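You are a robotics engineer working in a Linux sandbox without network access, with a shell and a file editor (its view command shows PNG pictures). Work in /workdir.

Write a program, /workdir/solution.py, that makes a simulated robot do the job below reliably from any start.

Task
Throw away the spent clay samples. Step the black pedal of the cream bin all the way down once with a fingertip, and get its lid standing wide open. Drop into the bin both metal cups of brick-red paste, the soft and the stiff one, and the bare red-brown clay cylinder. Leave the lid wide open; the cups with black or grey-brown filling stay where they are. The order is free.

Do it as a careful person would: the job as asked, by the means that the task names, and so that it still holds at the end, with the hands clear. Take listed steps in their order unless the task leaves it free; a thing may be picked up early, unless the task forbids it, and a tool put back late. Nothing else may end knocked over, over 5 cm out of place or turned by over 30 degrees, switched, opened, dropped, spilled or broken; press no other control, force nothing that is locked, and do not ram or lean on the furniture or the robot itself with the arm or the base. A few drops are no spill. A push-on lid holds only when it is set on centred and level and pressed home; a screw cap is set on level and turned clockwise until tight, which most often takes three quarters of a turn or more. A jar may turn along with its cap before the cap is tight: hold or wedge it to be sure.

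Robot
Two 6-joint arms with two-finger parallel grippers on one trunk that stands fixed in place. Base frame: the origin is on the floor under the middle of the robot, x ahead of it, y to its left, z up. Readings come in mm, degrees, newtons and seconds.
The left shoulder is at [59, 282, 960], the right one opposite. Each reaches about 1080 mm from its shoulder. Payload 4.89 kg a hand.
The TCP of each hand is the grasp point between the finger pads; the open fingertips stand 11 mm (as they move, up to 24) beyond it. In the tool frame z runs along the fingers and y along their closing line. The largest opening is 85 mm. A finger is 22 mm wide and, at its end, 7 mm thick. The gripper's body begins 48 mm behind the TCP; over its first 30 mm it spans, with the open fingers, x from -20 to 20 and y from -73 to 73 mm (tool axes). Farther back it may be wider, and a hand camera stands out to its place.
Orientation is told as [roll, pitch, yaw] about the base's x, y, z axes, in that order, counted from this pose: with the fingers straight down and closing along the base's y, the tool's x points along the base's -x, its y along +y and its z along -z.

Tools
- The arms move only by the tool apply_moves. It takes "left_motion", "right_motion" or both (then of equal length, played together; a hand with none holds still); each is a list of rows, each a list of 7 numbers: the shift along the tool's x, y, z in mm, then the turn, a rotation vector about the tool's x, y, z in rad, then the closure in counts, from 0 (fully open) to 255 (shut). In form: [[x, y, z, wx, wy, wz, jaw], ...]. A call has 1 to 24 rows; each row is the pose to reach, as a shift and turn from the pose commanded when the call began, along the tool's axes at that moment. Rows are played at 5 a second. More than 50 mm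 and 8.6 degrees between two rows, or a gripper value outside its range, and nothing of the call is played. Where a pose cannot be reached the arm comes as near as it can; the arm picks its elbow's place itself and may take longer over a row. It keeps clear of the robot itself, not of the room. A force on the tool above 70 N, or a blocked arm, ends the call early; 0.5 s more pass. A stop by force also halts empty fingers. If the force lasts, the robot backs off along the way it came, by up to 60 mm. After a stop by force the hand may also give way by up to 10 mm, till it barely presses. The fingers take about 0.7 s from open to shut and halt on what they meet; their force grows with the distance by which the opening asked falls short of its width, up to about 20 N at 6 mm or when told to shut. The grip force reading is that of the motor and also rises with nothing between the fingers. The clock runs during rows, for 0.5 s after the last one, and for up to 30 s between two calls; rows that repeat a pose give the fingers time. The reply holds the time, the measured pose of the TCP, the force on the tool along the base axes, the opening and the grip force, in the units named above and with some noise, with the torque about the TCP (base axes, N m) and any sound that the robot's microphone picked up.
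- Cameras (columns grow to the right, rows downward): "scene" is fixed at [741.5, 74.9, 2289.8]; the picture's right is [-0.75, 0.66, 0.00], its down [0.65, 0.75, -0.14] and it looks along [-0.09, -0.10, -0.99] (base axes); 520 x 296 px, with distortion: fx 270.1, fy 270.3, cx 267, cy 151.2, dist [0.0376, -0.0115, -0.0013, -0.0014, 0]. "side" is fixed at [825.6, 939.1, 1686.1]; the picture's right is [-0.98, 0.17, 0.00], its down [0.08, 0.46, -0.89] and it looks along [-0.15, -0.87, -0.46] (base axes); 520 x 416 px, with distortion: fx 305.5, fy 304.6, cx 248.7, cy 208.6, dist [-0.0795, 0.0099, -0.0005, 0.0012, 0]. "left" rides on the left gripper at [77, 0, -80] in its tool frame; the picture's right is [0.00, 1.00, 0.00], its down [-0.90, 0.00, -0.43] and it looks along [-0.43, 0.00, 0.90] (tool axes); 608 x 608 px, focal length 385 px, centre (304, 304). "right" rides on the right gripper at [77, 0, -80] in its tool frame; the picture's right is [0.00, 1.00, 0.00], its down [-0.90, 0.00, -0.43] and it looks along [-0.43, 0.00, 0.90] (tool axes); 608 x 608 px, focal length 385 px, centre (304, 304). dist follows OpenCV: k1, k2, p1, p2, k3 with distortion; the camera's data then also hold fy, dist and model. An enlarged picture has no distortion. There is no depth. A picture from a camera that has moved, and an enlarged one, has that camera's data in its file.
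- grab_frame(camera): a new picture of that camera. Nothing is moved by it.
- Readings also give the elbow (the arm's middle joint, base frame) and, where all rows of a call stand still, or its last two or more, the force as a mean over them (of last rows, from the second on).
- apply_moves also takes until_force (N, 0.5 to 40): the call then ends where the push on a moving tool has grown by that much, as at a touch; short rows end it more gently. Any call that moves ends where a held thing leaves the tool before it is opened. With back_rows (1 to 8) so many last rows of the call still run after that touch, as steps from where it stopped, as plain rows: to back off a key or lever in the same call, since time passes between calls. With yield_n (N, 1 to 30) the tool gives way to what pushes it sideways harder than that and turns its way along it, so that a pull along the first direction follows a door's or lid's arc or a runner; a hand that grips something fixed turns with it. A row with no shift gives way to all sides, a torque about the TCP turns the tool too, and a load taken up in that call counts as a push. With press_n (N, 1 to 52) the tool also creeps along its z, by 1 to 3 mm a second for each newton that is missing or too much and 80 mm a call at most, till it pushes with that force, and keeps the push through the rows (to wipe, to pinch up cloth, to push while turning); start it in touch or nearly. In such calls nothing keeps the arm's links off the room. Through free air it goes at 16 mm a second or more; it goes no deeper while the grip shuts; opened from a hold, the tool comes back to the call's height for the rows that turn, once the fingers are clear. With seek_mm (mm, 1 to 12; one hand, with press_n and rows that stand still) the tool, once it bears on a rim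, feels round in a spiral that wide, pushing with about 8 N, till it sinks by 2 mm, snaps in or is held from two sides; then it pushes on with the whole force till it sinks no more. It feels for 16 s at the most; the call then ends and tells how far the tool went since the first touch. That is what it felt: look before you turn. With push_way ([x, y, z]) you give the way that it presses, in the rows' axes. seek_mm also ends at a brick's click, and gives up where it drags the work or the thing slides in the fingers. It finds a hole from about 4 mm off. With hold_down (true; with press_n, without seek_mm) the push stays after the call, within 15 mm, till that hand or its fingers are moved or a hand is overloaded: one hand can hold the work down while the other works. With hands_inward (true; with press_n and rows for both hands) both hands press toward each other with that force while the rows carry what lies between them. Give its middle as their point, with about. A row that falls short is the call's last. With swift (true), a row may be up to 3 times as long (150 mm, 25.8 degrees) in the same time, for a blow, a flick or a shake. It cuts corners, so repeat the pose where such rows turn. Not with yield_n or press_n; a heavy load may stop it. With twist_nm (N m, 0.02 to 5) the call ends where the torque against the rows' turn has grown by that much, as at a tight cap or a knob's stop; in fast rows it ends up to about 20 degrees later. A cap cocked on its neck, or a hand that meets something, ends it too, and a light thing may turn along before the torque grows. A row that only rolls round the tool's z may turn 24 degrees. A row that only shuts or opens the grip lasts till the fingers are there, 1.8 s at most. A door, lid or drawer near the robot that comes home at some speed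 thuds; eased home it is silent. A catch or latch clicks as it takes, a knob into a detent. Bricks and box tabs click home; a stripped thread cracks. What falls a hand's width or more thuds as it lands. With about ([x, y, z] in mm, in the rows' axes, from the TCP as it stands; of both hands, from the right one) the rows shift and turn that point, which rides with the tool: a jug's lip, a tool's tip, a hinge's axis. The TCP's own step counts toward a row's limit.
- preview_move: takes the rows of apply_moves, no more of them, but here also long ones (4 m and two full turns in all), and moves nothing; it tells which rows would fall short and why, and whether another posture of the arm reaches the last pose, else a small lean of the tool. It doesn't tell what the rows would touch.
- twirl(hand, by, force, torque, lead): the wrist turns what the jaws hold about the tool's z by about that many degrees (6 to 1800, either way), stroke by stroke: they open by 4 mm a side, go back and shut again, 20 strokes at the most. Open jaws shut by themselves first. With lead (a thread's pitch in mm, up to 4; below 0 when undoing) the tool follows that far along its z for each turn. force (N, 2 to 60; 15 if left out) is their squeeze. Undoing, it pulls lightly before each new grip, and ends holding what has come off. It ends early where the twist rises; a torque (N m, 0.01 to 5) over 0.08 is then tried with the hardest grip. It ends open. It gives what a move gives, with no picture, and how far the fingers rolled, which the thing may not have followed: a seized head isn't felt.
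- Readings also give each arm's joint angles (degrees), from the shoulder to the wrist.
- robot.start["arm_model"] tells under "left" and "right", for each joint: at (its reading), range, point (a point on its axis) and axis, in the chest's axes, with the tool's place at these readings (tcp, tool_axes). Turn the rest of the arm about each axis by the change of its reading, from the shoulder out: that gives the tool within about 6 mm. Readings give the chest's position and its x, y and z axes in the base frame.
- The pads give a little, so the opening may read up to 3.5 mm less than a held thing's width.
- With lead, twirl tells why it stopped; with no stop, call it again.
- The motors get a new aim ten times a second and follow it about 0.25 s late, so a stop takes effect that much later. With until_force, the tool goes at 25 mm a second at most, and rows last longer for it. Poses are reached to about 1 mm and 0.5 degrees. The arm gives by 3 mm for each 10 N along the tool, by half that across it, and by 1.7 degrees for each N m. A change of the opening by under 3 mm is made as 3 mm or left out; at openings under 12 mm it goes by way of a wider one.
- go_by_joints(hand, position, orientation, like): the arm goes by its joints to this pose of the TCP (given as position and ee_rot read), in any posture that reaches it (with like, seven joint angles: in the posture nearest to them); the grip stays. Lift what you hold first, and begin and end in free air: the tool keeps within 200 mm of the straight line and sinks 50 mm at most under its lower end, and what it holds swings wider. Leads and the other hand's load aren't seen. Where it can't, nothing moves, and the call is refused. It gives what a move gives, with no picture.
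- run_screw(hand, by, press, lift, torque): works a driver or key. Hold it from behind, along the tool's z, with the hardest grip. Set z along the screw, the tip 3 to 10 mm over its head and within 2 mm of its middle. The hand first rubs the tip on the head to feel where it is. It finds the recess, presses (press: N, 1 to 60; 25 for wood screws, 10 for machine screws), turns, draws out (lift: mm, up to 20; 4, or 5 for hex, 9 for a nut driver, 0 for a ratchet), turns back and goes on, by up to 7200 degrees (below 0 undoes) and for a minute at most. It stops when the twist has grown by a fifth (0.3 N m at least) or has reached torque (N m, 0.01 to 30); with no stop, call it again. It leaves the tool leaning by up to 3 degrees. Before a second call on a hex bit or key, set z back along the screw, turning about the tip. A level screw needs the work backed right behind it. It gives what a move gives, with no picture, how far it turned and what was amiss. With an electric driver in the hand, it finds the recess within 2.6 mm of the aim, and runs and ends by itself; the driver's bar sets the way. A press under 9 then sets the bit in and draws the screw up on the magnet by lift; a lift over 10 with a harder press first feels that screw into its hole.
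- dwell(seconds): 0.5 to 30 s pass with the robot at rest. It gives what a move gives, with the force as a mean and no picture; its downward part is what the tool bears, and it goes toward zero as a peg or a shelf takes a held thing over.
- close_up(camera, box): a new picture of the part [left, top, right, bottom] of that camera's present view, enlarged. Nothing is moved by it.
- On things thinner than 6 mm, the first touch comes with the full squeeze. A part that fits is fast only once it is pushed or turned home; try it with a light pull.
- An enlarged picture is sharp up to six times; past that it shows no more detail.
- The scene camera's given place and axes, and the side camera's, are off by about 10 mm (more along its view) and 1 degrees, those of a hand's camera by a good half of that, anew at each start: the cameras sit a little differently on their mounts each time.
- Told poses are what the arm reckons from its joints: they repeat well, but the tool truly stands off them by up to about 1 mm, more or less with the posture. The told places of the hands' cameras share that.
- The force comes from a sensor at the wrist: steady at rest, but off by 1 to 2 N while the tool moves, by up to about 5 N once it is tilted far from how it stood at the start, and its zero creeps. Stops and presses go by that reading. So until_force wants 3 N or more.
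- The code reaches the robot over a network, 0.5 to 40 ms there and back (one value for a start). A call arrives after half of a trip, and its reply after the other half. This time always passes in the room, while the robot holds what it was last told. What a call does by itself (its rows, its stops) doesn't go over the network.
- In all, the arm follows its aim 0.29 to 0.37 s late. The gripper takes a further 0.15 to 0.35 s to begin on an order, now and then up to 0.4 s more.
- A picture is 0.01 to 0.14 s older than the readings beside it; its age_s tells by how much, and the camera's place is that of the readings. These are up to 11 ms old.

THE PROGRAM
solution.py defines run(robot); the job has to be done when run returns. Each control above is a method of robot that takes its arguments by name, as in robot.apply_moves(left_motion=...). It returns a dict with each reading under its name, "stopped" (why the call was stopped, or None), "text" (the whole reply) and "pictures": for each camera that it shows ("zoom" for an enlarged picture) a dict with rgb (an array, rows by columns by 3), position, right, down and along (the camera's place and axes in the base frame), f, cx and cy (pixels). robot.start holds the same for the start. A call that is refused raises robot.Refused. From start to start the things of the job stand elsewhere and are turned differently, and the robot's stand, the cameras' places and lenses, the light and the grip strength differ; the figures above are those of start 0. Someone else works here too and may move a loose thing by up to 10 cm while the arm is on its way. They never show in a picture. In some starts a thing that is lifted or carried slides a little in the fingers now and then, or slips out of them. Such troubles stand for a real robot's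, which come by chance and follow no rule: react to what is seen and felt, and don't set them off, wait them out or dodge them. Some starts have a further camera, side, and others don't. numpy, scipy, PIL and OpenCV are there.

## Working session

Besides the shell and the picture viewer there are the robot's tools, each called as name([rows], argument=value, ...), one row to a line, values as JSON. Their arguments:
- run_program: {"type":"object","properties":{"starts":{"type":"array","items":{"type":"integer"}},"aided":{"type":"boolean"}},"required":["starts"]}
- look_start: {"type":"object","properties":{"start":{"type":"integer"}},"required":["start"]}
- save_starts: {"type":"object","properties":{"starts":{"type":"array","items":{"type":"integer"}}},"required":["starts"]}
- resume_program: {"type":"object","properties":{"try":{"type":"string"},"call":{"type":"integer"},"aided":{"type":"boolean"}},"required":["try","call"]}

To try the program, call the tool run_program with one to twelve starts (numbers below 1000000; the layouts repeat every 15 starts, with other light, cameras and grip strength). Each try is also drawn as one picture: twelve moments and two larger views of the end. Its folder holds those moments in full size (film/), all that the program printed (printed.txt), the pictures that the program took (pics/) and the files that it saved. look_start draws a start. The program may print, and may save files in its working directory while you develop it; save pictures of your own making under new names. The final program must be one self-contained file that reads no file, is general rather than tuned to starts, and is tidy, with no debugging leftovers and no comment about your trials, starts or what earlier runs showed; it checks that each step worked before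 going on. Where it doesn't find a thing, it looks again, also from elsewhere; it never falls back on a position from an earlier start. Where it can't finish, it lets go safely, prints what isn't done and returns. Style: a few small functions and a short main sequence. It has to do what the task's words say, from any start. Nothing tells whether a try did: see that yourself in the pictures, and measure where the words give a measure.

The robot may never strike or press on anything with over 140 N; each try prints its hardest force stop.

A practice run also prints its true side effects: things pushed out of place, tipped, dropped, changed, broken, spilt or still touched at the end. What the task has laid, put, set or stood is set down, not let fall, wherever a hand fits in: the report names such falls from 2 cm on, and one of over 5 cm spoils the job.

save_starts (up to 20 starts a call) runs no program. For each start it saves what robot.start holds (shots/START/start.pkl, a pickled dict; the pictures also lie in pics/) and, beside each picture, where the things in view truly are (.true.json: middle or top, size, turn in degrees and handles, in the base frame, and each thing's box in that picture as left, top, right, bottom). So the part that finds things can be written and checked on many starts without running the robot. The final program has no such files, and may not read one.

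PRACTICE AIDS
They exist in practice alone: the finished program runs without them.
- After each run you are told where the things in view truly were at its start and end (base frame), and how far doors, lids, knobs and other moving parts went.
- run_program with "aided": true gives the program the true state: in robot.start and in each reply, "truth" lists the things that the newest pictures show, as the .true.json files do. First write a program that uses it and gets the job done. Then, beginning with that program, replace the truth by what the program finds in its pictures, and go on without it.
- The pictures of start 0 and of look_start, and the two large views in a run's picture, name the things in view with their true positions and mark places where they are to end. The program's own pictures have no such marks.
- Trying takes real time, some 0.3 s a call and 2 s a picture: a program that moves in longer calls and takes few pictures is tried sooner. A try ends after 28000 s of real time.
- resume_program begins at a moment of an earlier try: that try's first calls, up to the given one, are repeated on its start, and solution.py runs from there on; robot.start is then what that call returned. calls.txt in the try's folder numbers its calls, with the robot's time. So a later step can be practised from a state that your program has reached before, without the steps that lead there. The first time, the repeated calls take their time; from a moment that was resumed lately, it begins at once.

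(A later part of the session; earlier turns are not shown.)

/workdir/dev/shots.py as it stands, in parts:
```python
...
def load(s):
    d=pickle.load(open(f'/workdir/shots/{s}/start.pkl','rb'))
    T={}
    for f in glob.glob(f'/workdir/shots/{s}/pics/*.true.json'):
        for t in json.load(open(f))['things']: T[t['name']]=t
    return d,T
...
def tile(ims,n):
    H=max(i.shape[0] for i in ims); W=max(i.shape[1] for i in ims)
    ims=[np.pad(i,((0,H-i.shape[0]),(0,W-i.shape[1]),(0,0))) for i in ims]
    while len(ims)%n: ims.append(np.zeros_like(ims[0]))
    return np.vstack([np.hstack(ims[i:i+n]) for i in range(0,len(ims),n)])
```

```bash
cd /workdir && cat dev/aided.py && cat dev/shots.py dev/viewlog.py dev/plan_test.py
```

```text
import pickle,time
LOG=[]
def truth(r): return {t['name']:t for t in r['truth']}
def snap(rig,tag,cam,box=None):
    r=rig.robot.grab_frame(camera=cam) if box is None else rig.robot.close_up(camera=cam,box=box)
    LOG.append((tag,list(r['pictures'].values())[0],truth(r),{k:v for k,v in r.items() if k not in('pictures','truth')}))
    return truth(r)
def rep(rig,h,tag=''):
    r=rig.reply; T=truth(r)
    print(tag,r['t'],h,r[h+'_position'],r[h+'_ee_rot'],'F',r[h+'_wrist_force'],'w',r[h+'_width'],'stop',r['stopped'],{n:t['now'] for n,t in T.items() if n.startswith('pedal') and 'now' in t},[l for l in r['text'].split('\n') if ':' not in l[:25] or 'heard' in l])
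def go(rig,h,p):
    o=other_hand(h)
    st=rig.travel(h,p)
    if st: print('STOPPED',st)
    return st
def pix(p,P):
    d=P-p['position']; z=d@p['along']; return np.stack([p['cx']+p['f']*(d@p['right'])/z,p['cy']+p['f']*(d@p['down'])/z],-1)
def run(robot):
    try: job(robot)
    finally: pickle.dump(LOG,open('log.pkl','wb'))
def job(robot):
    rig=Rig(robot); room=rig.room
    T=truth(robot.start)
    for c,p in robot.start['pictures'].items(): LOG.append(('start_'+c,p,T,{}))
    room.bin=np.array(T['pedal bin']['centre'][:2]); facing=T['pedal bin']['yaw']-90
    names=['stiff clay core','stiff paste cup','soft paste cup']
    room.posts=[(*T[n]['centre'][:2],T[n]['size'][0]/2,T[n]['foot_top_z'][1]) for n in names]
    for h in SIDE: go(rig,h,rest_pose(h)); rep(rig,h,'rest')
    sc=robot.start['pictures']['scene']
    uv=pix(sc,np.array([[*(room.bin+d),z] for d in([200,0],[-200,0],[0,200],[0,-200]) for z in(900,1240)]))
    snap(rig,'scene','scene')
    snap(rig,'binzoom','scene',[int(x) for x in(*np.maximum(uv.min(0),0),*np.minimum(uv.max(0),[520,296]))])
    toward=heading_of(room.bin)
    for sw in(0,65,-65):
        hd=toward+sw
        plans=[(*plan_look(rig,h,np.append(room.bin,RIM-70)-BIN_RADIUS*level(hd),hd,45,350),h) for h in SIDE]
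        s,p,h=max(plans,key=lambda x:x[0]); print('look',sw,h,s)
        if s<0: continue
        o=other_hand(h)
        if length(rig.pose(o)[:3,3]-rest_pose(o)[:3,3])>20: go(rig,o,rest_pose(o))
        go(rig,h,p); rep(rig,h,'look'); snap(rig,f'bin{sw}',h)
    go(rig,h,rest_pose(h))
    room.facing=facing
    s,h,p=plan_opening(rig); o=other_hand(h); print('opening',s,h)
    for x in SIDE:
        if length(rig.pose(x)[:3,3]-rest_pose(x)[:3,3])>20: go(rig,x,rest_pose(x))
    rig.jaw[h]=SHUT
    go(rig,h,shifted(p,130*UP+40*level(facing))); rep(rig,h,'above'); snap(rig,'pedal',h)
    rig.glide(h,shifted(p,15*UP)); rep(rig,h)
    st=rig.nudge(h,-30*UP,10,until_force=3); rep(rig,h,'touch')
    rig.nudge(h,-24*UP,12); rep(rig,h,'down')
    for i in range(12):
        z=rig.read(h,'position')[2]
        rig.nudge(h,-2.5*UP,6); rep(rig,h,'more')
        if z-rig.read(h,'position')[2]<.8 and rig.read(h,'wrist_force')[2]>10: break
    room.lid=LID_AJAR
    s,a,b=plan_push(rig,o,rig.pose(h)); print('push',s)
    rig.jaw[o]=SHUT
    go(rig,o,a); rep(rig,o,'before push'); snap(rig,'ajar',o); snap(rig,'ajar_scene','scene')
    d=b[:3,3]-a[:3,3]
    for k in range(10):
        rig.nudge(o,d/10,25,until_force=4); rep(rig,o,f'push {k}')
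    rig.glide(o,a); rep(rig,o,'back'); snap(rig,'wide',o); snap(rig,'wide_scene','scene')
    room.lid=LID_WIDE
    rig.jaw[o]=OPEN
    go(rig,o,rest_pose(o))
    rig.nudge(h,70*UP,30); rep(rig,h,'released')
    rig.glide(h,shifted(p,130*UP+40*level(facing)))
    rig.jaw[h]=OPEN
    go(rig,h,rest_pose(h))
    T.update(snap(rig,'scene2','scene'))
    h='left'
    todo=sorted(names,key=lambda n:length(np.array(T[n]['centre'][:2])-[60,282]))
    for n in todo[:]:
      for attempt in range(3):
        def posts(): return [(*T[m]['centre'][:2],T[m]['size'][0]/2,T[m]['foot_top_z'][1]) for m in todo if m!=n]
        for k in range(4):
            room.posts=posts()
            c=np.array([*T[n]['centre'][:2],min(BENCH+38,T[n]['foot_top_z'][1]-14)])
            s,p=plan_grasp(rig,h,c); print(n,'grasp',s,c)
            go(rig,h,hover(p)); rep(rig,h,'hover'); T.update(snap(rig,'hover '+n,h))
            if length(np.array(T[n]['centre'][:2])-c[:2])<5: break
            print('MOVED',T[n])
        rig.glide(h,shifted(p,45*UP)); 
        rig.nudge(h,p[:3,3]-rig.pose(h)[:3,3],25,until_force=5); rep(rig,h,'down'); T.update(snap(rig,'around '+n,h))
        w=rig.grip(h,SHUT); rep(rig,h,'grip')
        st=rig.glide(h,hover(p)) ; rep(rig,h,'lifted'); snap(rig,'held '+n,h)
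        rig.laden[h]=True
        if not st and w>20:
            s,q=plan_drop(rig,h); st=go(rig,h,q); rep(rig,h,'over'); snap(rig,'over '+n,h)
        rig.laden[h]=False
        rig.grip(h,OPEN); rep(rig,h,'let go')
        if not st and w>20: break
        print('TROUBLE',st,w); rig.reply=robot.dwell(seconds=3); T.update(snap(rig,'trouble',h)); go(rig,h,rest_pose(h)); T.update(snap(rig,'trouble_scene','scene')); print(T[n])
        if length(np.array(T[n]['centre'][:2])-room.bin)<120 or T[n]['centre'][2]<800: break
      todo.remove(n)
    go(rig,h,rest_pose(h)); snap(rig,'end','scene')
import pickle,json,glob,os,numpy as np,cv2
ALL=sorted(int(os.path.basename(p)) for p in glob.glob('/workdir/shots/*'))
def load(s):
    d=pickle.load(open(f'/workdir/shots/{s}/start.pkl','rb'))
    T={}
    for f in glob.glob(f'/workdir/shots/{s}/pics/*.true.json'):
        for t in json.load(open(f))['things']: T[t['name']]=t
    return d,T
def boxes(s,cam):
    return {t['name']:t.get('box') for t in json.load(open(f'/workdir/shots/{s}/pics/000_{cam}.true.json'))['things']}
def tile(ims,n):
    H=max(i.shape[0] for i in ims); W=max(i.shape[1] for i in ims)
    ims=[np.pad(i,((0,H-i.shape[0]),(0,W-i.shape[1]),(0,0))) for i in ims]
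    while len(ims)%n: ims.append(np.zeros_like(ims[0]))
    return np.vstack([np.hstack(ims[i:i+n]) for i in range(0,len(ims),n)])
import sys; sys.path.insert(0,'dev')
from shots import *
L=pickle.load(open(sys.argv[1]+'/log.pkl','rb'))
ims=[]
for tag,p,T,r in L:
    if tag.startswith('start'): continue
    if len(sys.argv)>2 and not any(k in tag for k in sys.argv[2:]): continue
    im=p['rgb'][:,:,::-1]; k=min(380/im.shape[1],380/im.shape[0]); im=cv2.resize(im,None,fx=k,fy=k,interpolation=cv2.INTER_AREA)
    cv2.putText(im,tag,(3,16),0,.55,(0,255,255),2); ims.append(im)
cv2.imwrite('dev/t.png',tile(ims,6))
import sys,time; sys.path.insert(0,'dev')
from shots import *
from core import *
def ee(p): return np.round(p[:3,3]),np.round(Rotation.from_matrix(p[:3,:3]*[-1,1,-1]).as_euler('xyz',degrees=True))
class R: pass
for s in range(15):
    d,T=load(s); r=R(); r.start=d; rig=Rig(r); room=rig.room
    room.bin=np.array(T['pedal bin']['centre'][:2]); room.facing=T['pedal bin']['yaw']-90
    if s==0:
        c,rad,reach=arm_balls('left',rig.pose('left'),85); print(np.round(c[19:]),reach)
    t=time.time()
    sc,h,p=plan_opening(rig)
    q=plan_push(rig,other_hand(h),shifted(p,-30*UP))
    print(s,'pedal',round(sc,1),h,*ee(p),'push',round(q[0],1),*ee(q[1]),round(time.time()-t,1))
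    room.lid=94
    for h in SIDE:
        q=plan_drop(rig,h); print('    drop',h,round(q[0],1),*ee(q[1]),end='')
    print()
    for n in ['stiff clay core','stiff paste cup','soft paste cup']:
        q=plan_grasp(rig,'left',np.array([*T[n]['centre'][:2],908])); print('   ',n,round(q[0],1),*ee(q[1]),end='')
    print()
```

```bash
cd /workdir && python3 -c "
import sys; sys.path.insert(0,'dev')
from shots import *
d,T=load(3)
for k,v in T.items(): print(k,v)
"; tail -30 runs/009_start0/printed.txt | cut -c1-200
```

```text
pedal {'name': 'pedal', 'centre': [546.0, 201.0, 909.0], 'handles': [[544.0, 199.0, 914.0]], 'moves': 'turns', 'axis': [0.76, -0.65, 0.0], 'pivot': [706.0, 387.0, 906.0], 'now': -0.0, 'shut_open': [0.0, 6.0], 'box': [197, 306, 271, 378]}
pedal bin lid {'name': 'pedal bin lid', 'centre': [643.0, 314.0, 1233.0], 'handles': [[555.0, 211.0, 1221.0]], 'moves': 'turns', 'axis': [-0.76, 0.65, 0.0], 'pivot': [726.0, 409.0, 1219.0], 'now': -0.0, 'shut_open': [0.0, 94.0]}
stiff paste cup {'name': 'stiff paste cup', 'centre': [269.0, 695.0, 895.0], 'size': [64.0, 64.0, 50.0], 'yaw': -64.0, 'tilt': 0, 'foot_top_z': [870.0, 920.0]}
pedal bin {'name': 'pedal bin', 'centre': [644.0, 315.0, 1042.0], 'size': [250.0, 250.0, 345.0], 'yaw': -41.0, 'tilt': 0, 'foot_top_z': [870.0, 1215.0], 'box': [179, 309, 522, 608]}
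stiff clay core {'name': 'stiff clay core', 'centre': [398.0, 735.0, 908.0], 'size': [38.0, 38.0, 76.0], 'yaw': -74.0, 'tilt': 0, 'foot_top_z': [870.0, 946.0]}
soft paste cup {'name': 'soft paste cup', 'centre': [543.0, 765.0, 899.0], 'size': [64.0, 64.0, 50.0], 'yaw': 78.0, 'tilt': 0, 'foot_top_z': [874.0, 924.0]}
released 88.2 left [567.6, -249.9, 980.2] [0.0, -35.5, 0.1] F [-0.4, -0.9, -0.9] w 0.0 stop None {'pedal': -0.0, 'pedal bin lid': 94.0} ["left joints allow a turn about the tool's z of: [220.0, -130.0
stiff clay core grasp 20.0 [686. 435. 908.]
hover 102.6 left [675.7, 432.2, 1046.3] [-0.3, -20.0, 13.6] F [-0.8, -0.6, -0.2] w 85.3 stop None {'pedal': -0.0, 'pedal bin lid': 94.0} ["left joints allow a turn about the tool's z of: [170.0, -170.
down 107.1 left [685.8, 435.3, 908.3] [0.5, -20.0, 13.9] F [-0.6, -0.2, 0.1] w 85.3 stop None {'pedal': -0.0, 'pedal bin lid': 94.0} ["left joints allow a turn about the tool's z of: [170.0, -170.0]"]
grip 109.4 left [685.7, 435.3, 908.4] [0.4, -20.0, 13.9] F [-0.6, -0.4, 0.1] w 42.2 stop None {'pedal': -0.0, 'pedal bin lid': 94.0} ["left joints allow a turn about the tool's z of: [170.0, -170.0]"]
lifted 111.7 left [676.2, 432.9, 1046.1] [-0.3, -20.1, 13.6] F [-0.2, -0.5, -1.8] w 42.2 stop None {'pedal': -0.0, 'pedal bin lid': 94.0} ["left joints allow a turn about the tool's z of: [170.0, -170
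over 119.7 left [729.8, -250.0, 1284.3] [-0.6, -55.0, -37.6] F [2.3, 2.0, -2.0] w 42.2 stop None {'pedal': -0.0, 'pedal bin lid': 94.0} ["left joints allow a turn about the tool's z of: [170.0, -170.0
let go 121.8 left [729.7, -250.0, 1283.8] [0.0, -55.1, -38.6] F [2.8, 1.2, -0.5] w 85.3 stop None {'pedal': -0.0, 'pedal bin lid': 94.0} ["left joints allow a turn about the tool's z of: [170.0, -170.
stiff paste cup grasp 20.0 [715. -37. 906.]
hover 127.6 left [705.8, -32.6, 1043.8] [0.1, -20.2, -26.0] F [0.7, -0.1, -0.6] w 85.3 stop None {'pedal': -0.0, 'pedal bin lid': 94.0} ["left joints allow a turn about the tool's z of: [170.0, -170.0
down 132.1 left [714.7, -37.1, 906.0] [0.1, -20.1, -26.0] F [0.3, 0.0, -0.6] w 85.3 stop None {'pedal': -0.0, 'pedal bin lid': 94.0} ["left joints allow a turn about the tool's z of: [170.0, -170.0]"]
grip 134.8 left [714.7, -37.1, 906.1] [0.1, -20.0, -26.0] F [0.6, -0.1, -0.4] w 0.0 stop None {'pedal': -0.0, 'pedal bin lid': 94.0} ["left joints allow a turn about the tool's z of: [170.0, -170.0]"]
lifted 137.0 left [706.3, -31.8, 1044.1] [0.1, -20.0, -26.0] F [0.7, -0.1, -1.2] w 0.0 stop None {'pedal': -0.0, 'pedal bin lid': 94.0} ["left joints allow a turn about the tool's z of: [170.0, -170.0
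let go 139.5 left [706.4, -31.7, 1043.9] [-0.2, -19.9, -25.9] F [0.3, 0.5, -0.6] w 84.7 stop None {'pedal': -0.0, 'pedal bin lid': 94.0} ["left joints allow a turn about the tool's z of: [170.0, -170.
TROUBLE None 0.0
{'name': 'stiff paste cup', 'centre': [769.0, 38.0, 895.0], 'size': [64.0, 64.0, 50.0], 'yaw': 158.0, 'tilt': 0, 'foot_top_z': [870.0, 920.0]}
stiff paste cup grasp 20.0 [769.  38. 906.]
hover 157.5 left [759.6, 41.6, 1043.9] [0.1, -19.9, -18.9] F [0.1, -0.1, -0.5] w 84.7 stop None {'pedal': -0.0, 'pedal bin lid': 94.0} ["left joints allow a turn about the tool's z of: [170.0, -170.0]
down 162.2 left [769.6, 37.9, 906.0] [0.1, -19.9, -18.9] F [0.3, 0.1, -0.7] w 84.7 stop None {'pedal': -0.0, 'pedal bin lid': 94.0} ["left joints allow a turn about the tool's z of: [170.0, -170.0]"]
grip 164.3 left [769.6, 37.9, 906.2] [0.1, -19.9, -19.1] F [-0.1, 0.4, 0.2] w 63.9 stop None {'pedal': -0.0, 'pedal bin lid': 94.0} ["left joints allow a turn about the tool's z of: [170.0, -170.0]"]
lifted 166.6 left [758.1, 41.3, 1044.4] [0.1, -19.9, -19.1] F [0.7, 0.2, -4.1] w 63.9 stop None {'pedal': -0.0, 'pedal bin lid': 94.0} ["left joints allow a turn about the tool's z of: [170.0, -170.0]
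over 172.8 left [729.9, -250.3, 1283.1] [0.1, -55.3, -38.5] F [3.0, 1.4, -3.6] w 63.6 stop None {'pedal': -0.0, 'pedal bin lid': 94.0} ["left joints allow a turn about the tool's z of: [170.0, -170.0]
let go 174.7 left [730.0, -250.2, 1283.0] [0.1, -55.3, -38.5] F [2.5, 1.4, -0.4] w 85.3 stop None {'pedal': -0.0, 'pedal bin lid': 94.0} ["left joints allow a turn about the tool's z of: [170.0, -170.
soft paste cup grasp 20.0 [897. 109. 908.]
hover 181.3 left [886.1, 111.1, 1046.5] [-0.1, -20.1, -11.6] F [0.4, -0.1, -0.5] w 85.3 stop None {'pedal': -0.0, 'pedal bin lid': 94.0} ["left joints allow a turn about the tool's z of: [170.0, -170.
down 185.9 left [897.1, 109.2, 908.1] [-0.1, -19.9, -11.6] F [0.3, 0.0, 0.2] w 85.3 stop None {'pedal': -0.0, 'pedal bin lid': 94.0} ["left joints allow a turn about the tool's z of: [170.0, -170.0]"]
grip 187.9 left [897.0, 109.2, 908.2] [-0.1, -19.9, -11.6] F [-0.1, -0.3, 0.0] w 63.9 stop None {'pedal': -0.0, 'pedal bin lid': 94.0} ["left joints allow a turn about the tool's z of: [170.0, -170.0]
lifted 190.2 left [887.0, 111.2, 1046.3] [-0.1, -19.9, -11.6] F [0.4, -0.1, -3.7] w 63.9 stop None {'pedal': -0.0, 'pedal bin lid': 94.0} ["left joints allow a turn about the tool's z of: [170.0, -170
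over 196.4 left [729.8, -249.4, 1282.9] [0.5, -55.1, -39.0] F [2.7, 1.6, -3.5] w 63.9 stop None {'pedal': -0.0, 'pedal bin lid': 94.0} ["left joints allow a turn about the tool's z of: [170.0, -170.0]
let go 198.5 left [729.9, -249.8, 1282.5] [0.4, -55.0, -39.0] F [2.4, 0.9, -0.3] w 85.3 stop None {'pedal': -0.0, 'pedal bin lid': 94.0} ["left joints allow a turn about the tool's z of: [170.0, -170.
```

```bash
cd /workdir && python3 -c "
import sys; sys.path.insert(0,'dev')
from shots import *
ims=[]
for s in [0,1,2,3,4,5,8,9,12,14,48,137]:
    d,T=load(s); im=d['pictures']['scene']['rgb'][:,:,::-1].copy(); cv2.putText(im,str(s),(3,16),0,.55,(0,255,255),2); ims.append(im)
cv2.imwrite('dev/t.png',tile(ims,3))
"
```

```text
(no output)
```

View /workdir/dev/t.png

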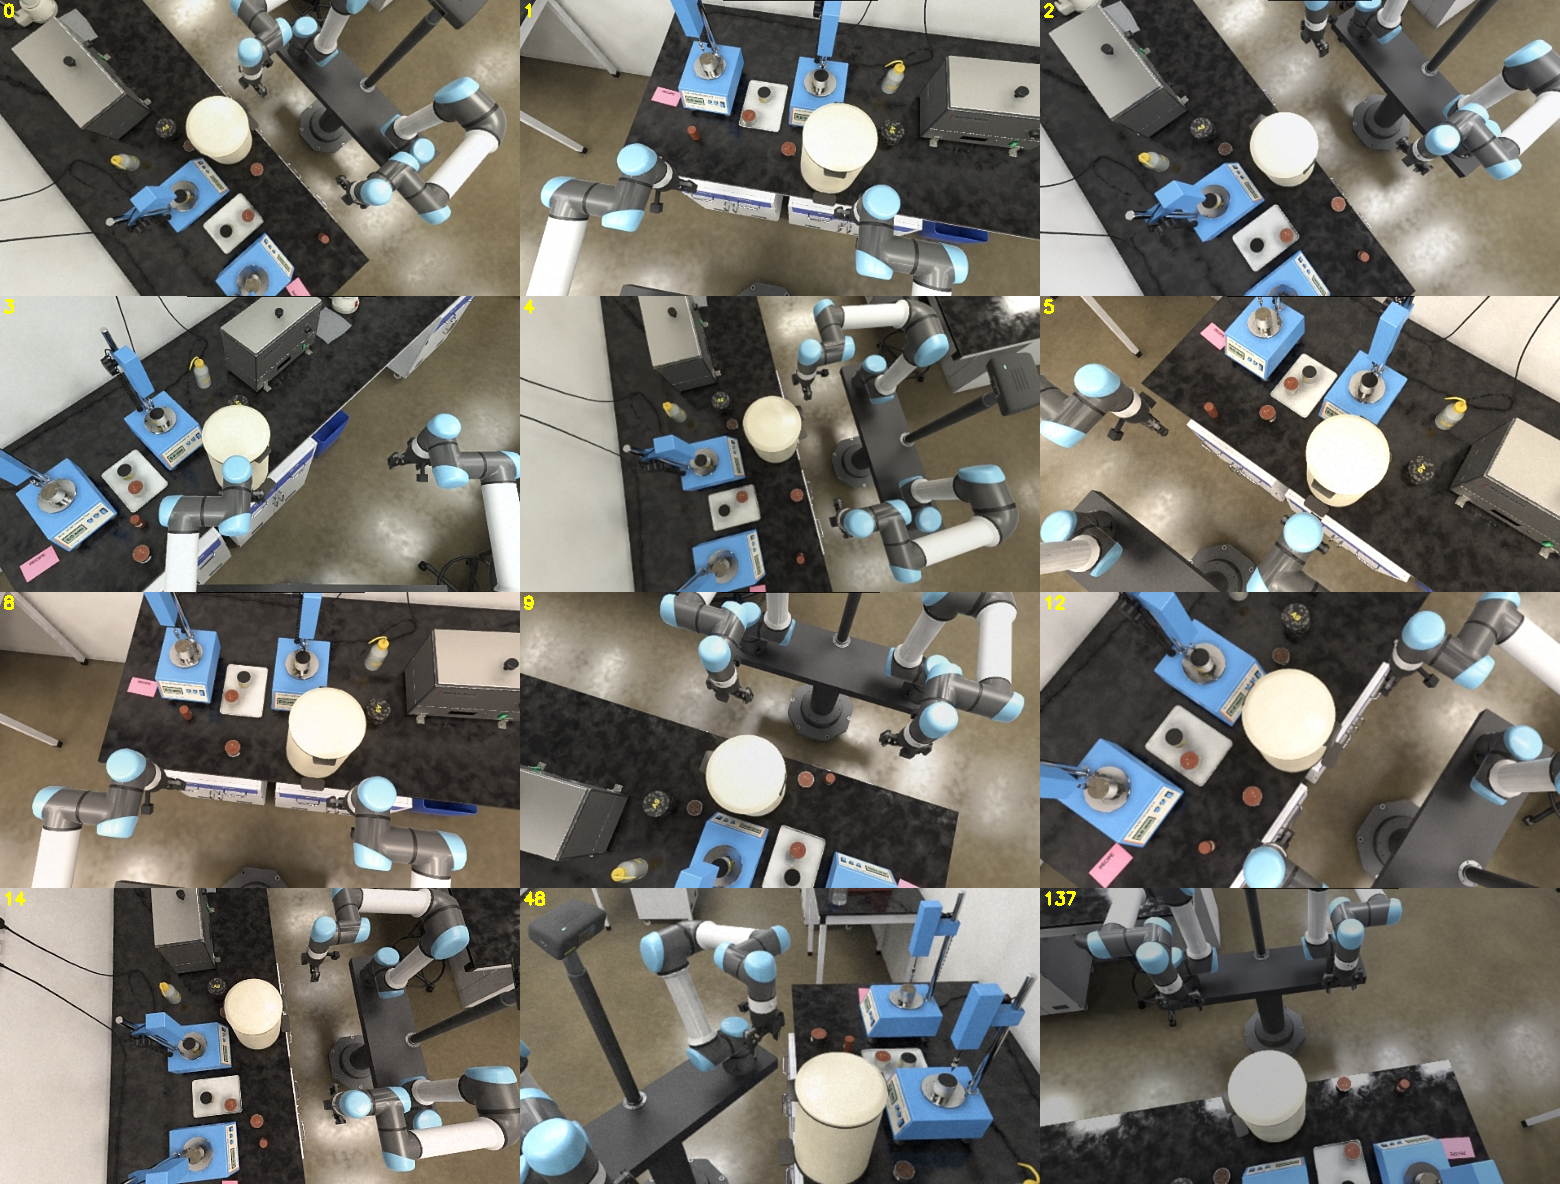

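```bash
cd /workdir && python3 -c "
import sys; sys.path.insert(0,'dev')
from shots import *
L=pickle.load(open('runs/009_start0/log.pkl','rb'))
print([l[0] for l in L])
ims=[]
for tag,p,T,r in L:
    if tag in ('bin0','bin65','bin-65','pedal','ajar','wide'):
        im=p['rgb'][:,:,::-1].copy(); cv2.putText(im,tag,(3,16),0,.55,(0,255,255),2); ims.append(im)
cv2.imwrite('dev/t.png',tile(ims,3))
"
```

```text
['start_scene', 'start_right', 'start_left', 'start_side', 'scene', 'binzoom', 'bin0', 'bin65', 'bin-65', 'pedal', 'ajar', 'ajar_scene', 'wide', 'wide_scene', 'scene2', 'hover stiff clay core', 'around stiff clay core', 'held stiff clay core', 'over stiff clay core', 'hover stiff paste cup', 'around stiff paste cup', 'held stiff paste cup', 'trouble', 'trouble_scene', 'hover stiff paste cup', 'around stiff paste cup', 'held stiff paste cup', 'over stiff paste cup', 'hover soft paste cup', 'around soft paste cup', 'held soft paste cup', 'over soft paste cup', 'end']
```

View /workdir/dev/t.png

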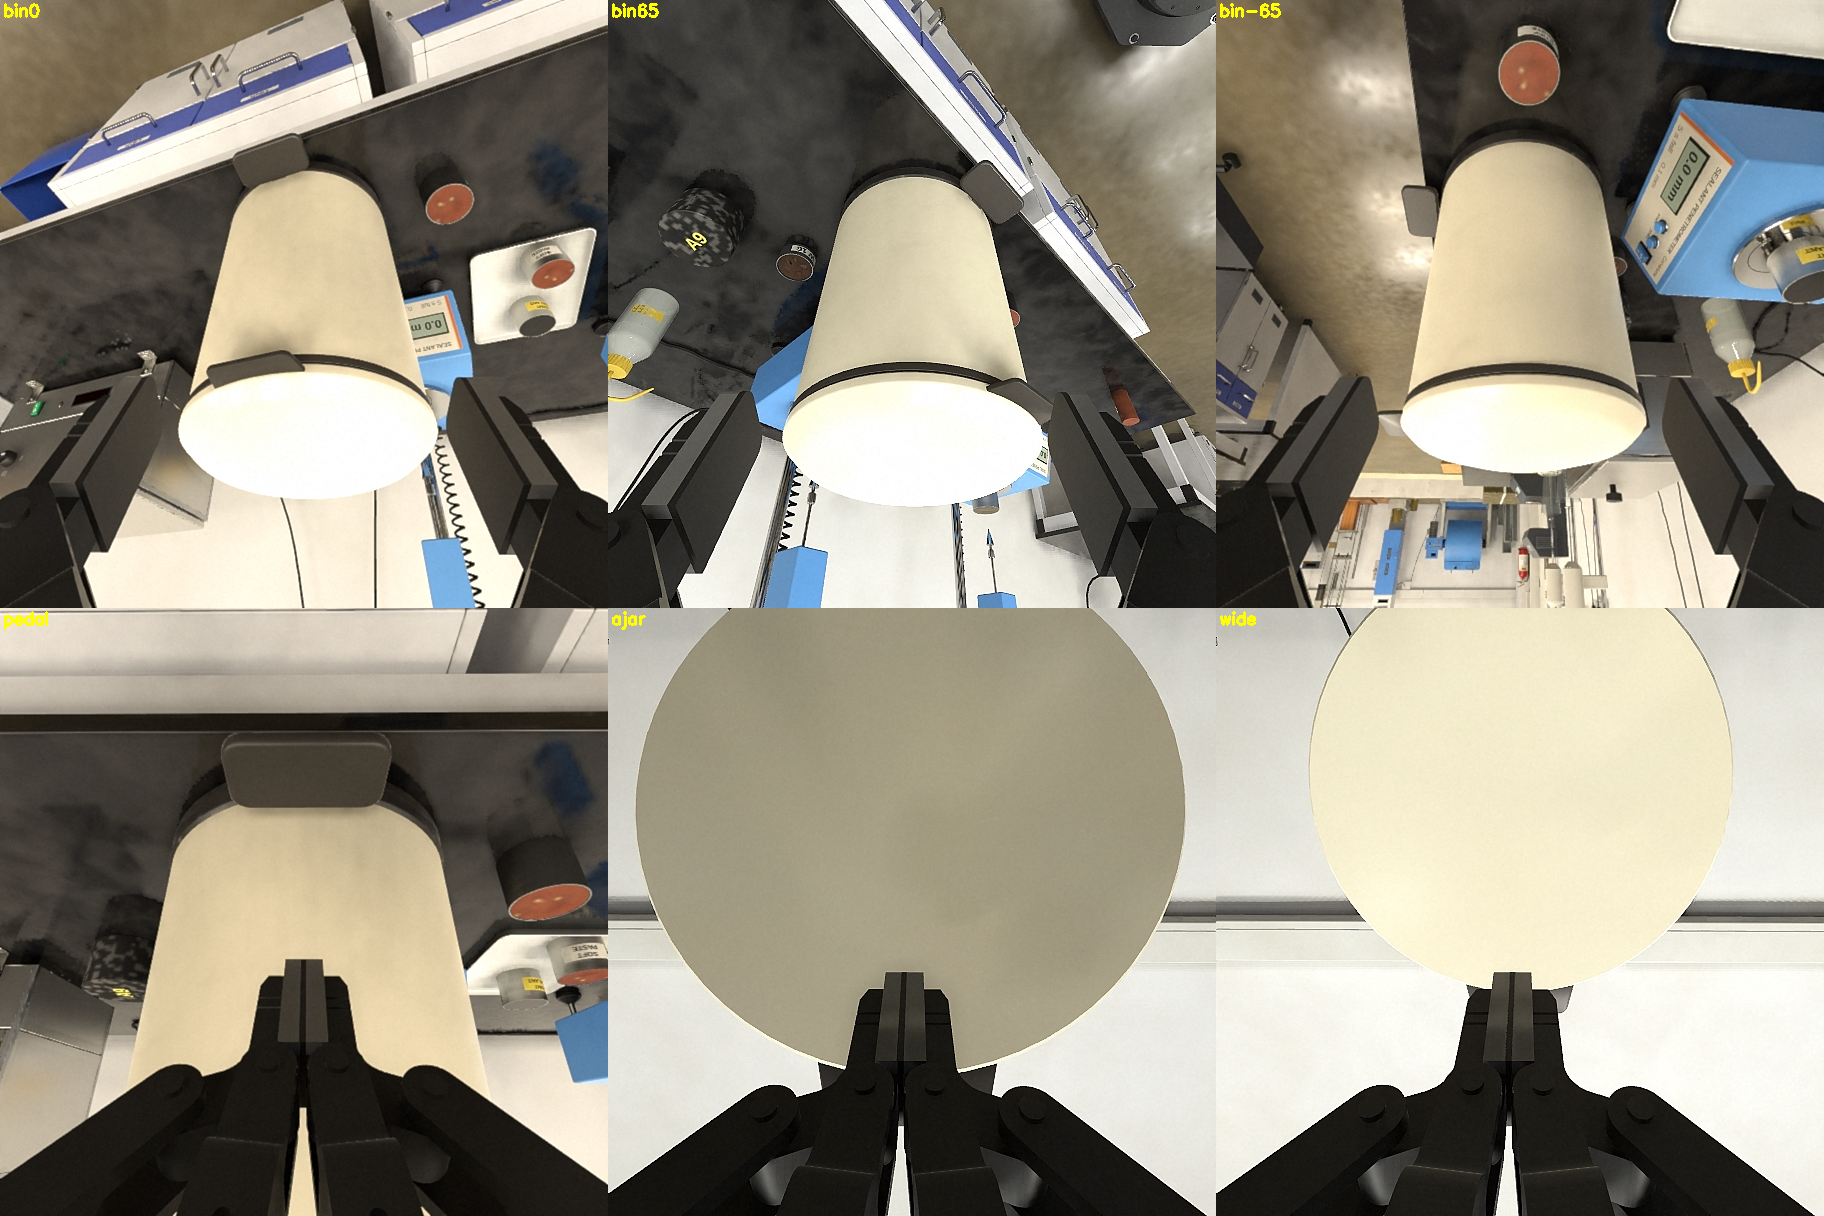

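```bash
cd /workdir && sed -i 's/min(BENCH+38,T\[n\]\[.foot_top_z.\]\[1\]-14)/T[n]["foot_top_z"][1]-(20 if "core" in n else 16)/' dev/aided.py && grep -n "foot_top_z" dev/aided.py && sed -i "s/,\[l for l in r\['text'\].split('\\\\n') if ':' not in l\[:25\] or 'heard' in l\])/,[l for l in r['text'].split('\\\\n') if 'heard' in l])/" dev/aided.py && grep -n "heard" dev/aided.py && cat dev/core.py dev/aided.py > solution.py
```

```text
28:    room.posts=[(*T[n]['centre'][:2],T[n]['size'][0]/2,T[n]['foot_top_z'][1]) for n in names]
77:        def posts(): return [(*T[m]['centre'][:2],T[m]['size'][0]/2,T[m]['foot_top_z'][1]) for m in todo if m!=n]
80:            c=np.array([*T[n]['centre'][:2],T[n]["foot_top_z"][1]-(20 if "core" in n else 16)])
11:    print(tag,r['t'],h,r[h+'_position'],r[h+'_ee_rot'],'F',r[h+'_wrist_force'],'w',r[h+'_width'],'stop',r['stopped'],{n:t['now'] for n,t in T.items() if n.startswith('pedal') and 'now' in t},[l for l in r['text'].split('\n') if 'heard' in l])
```

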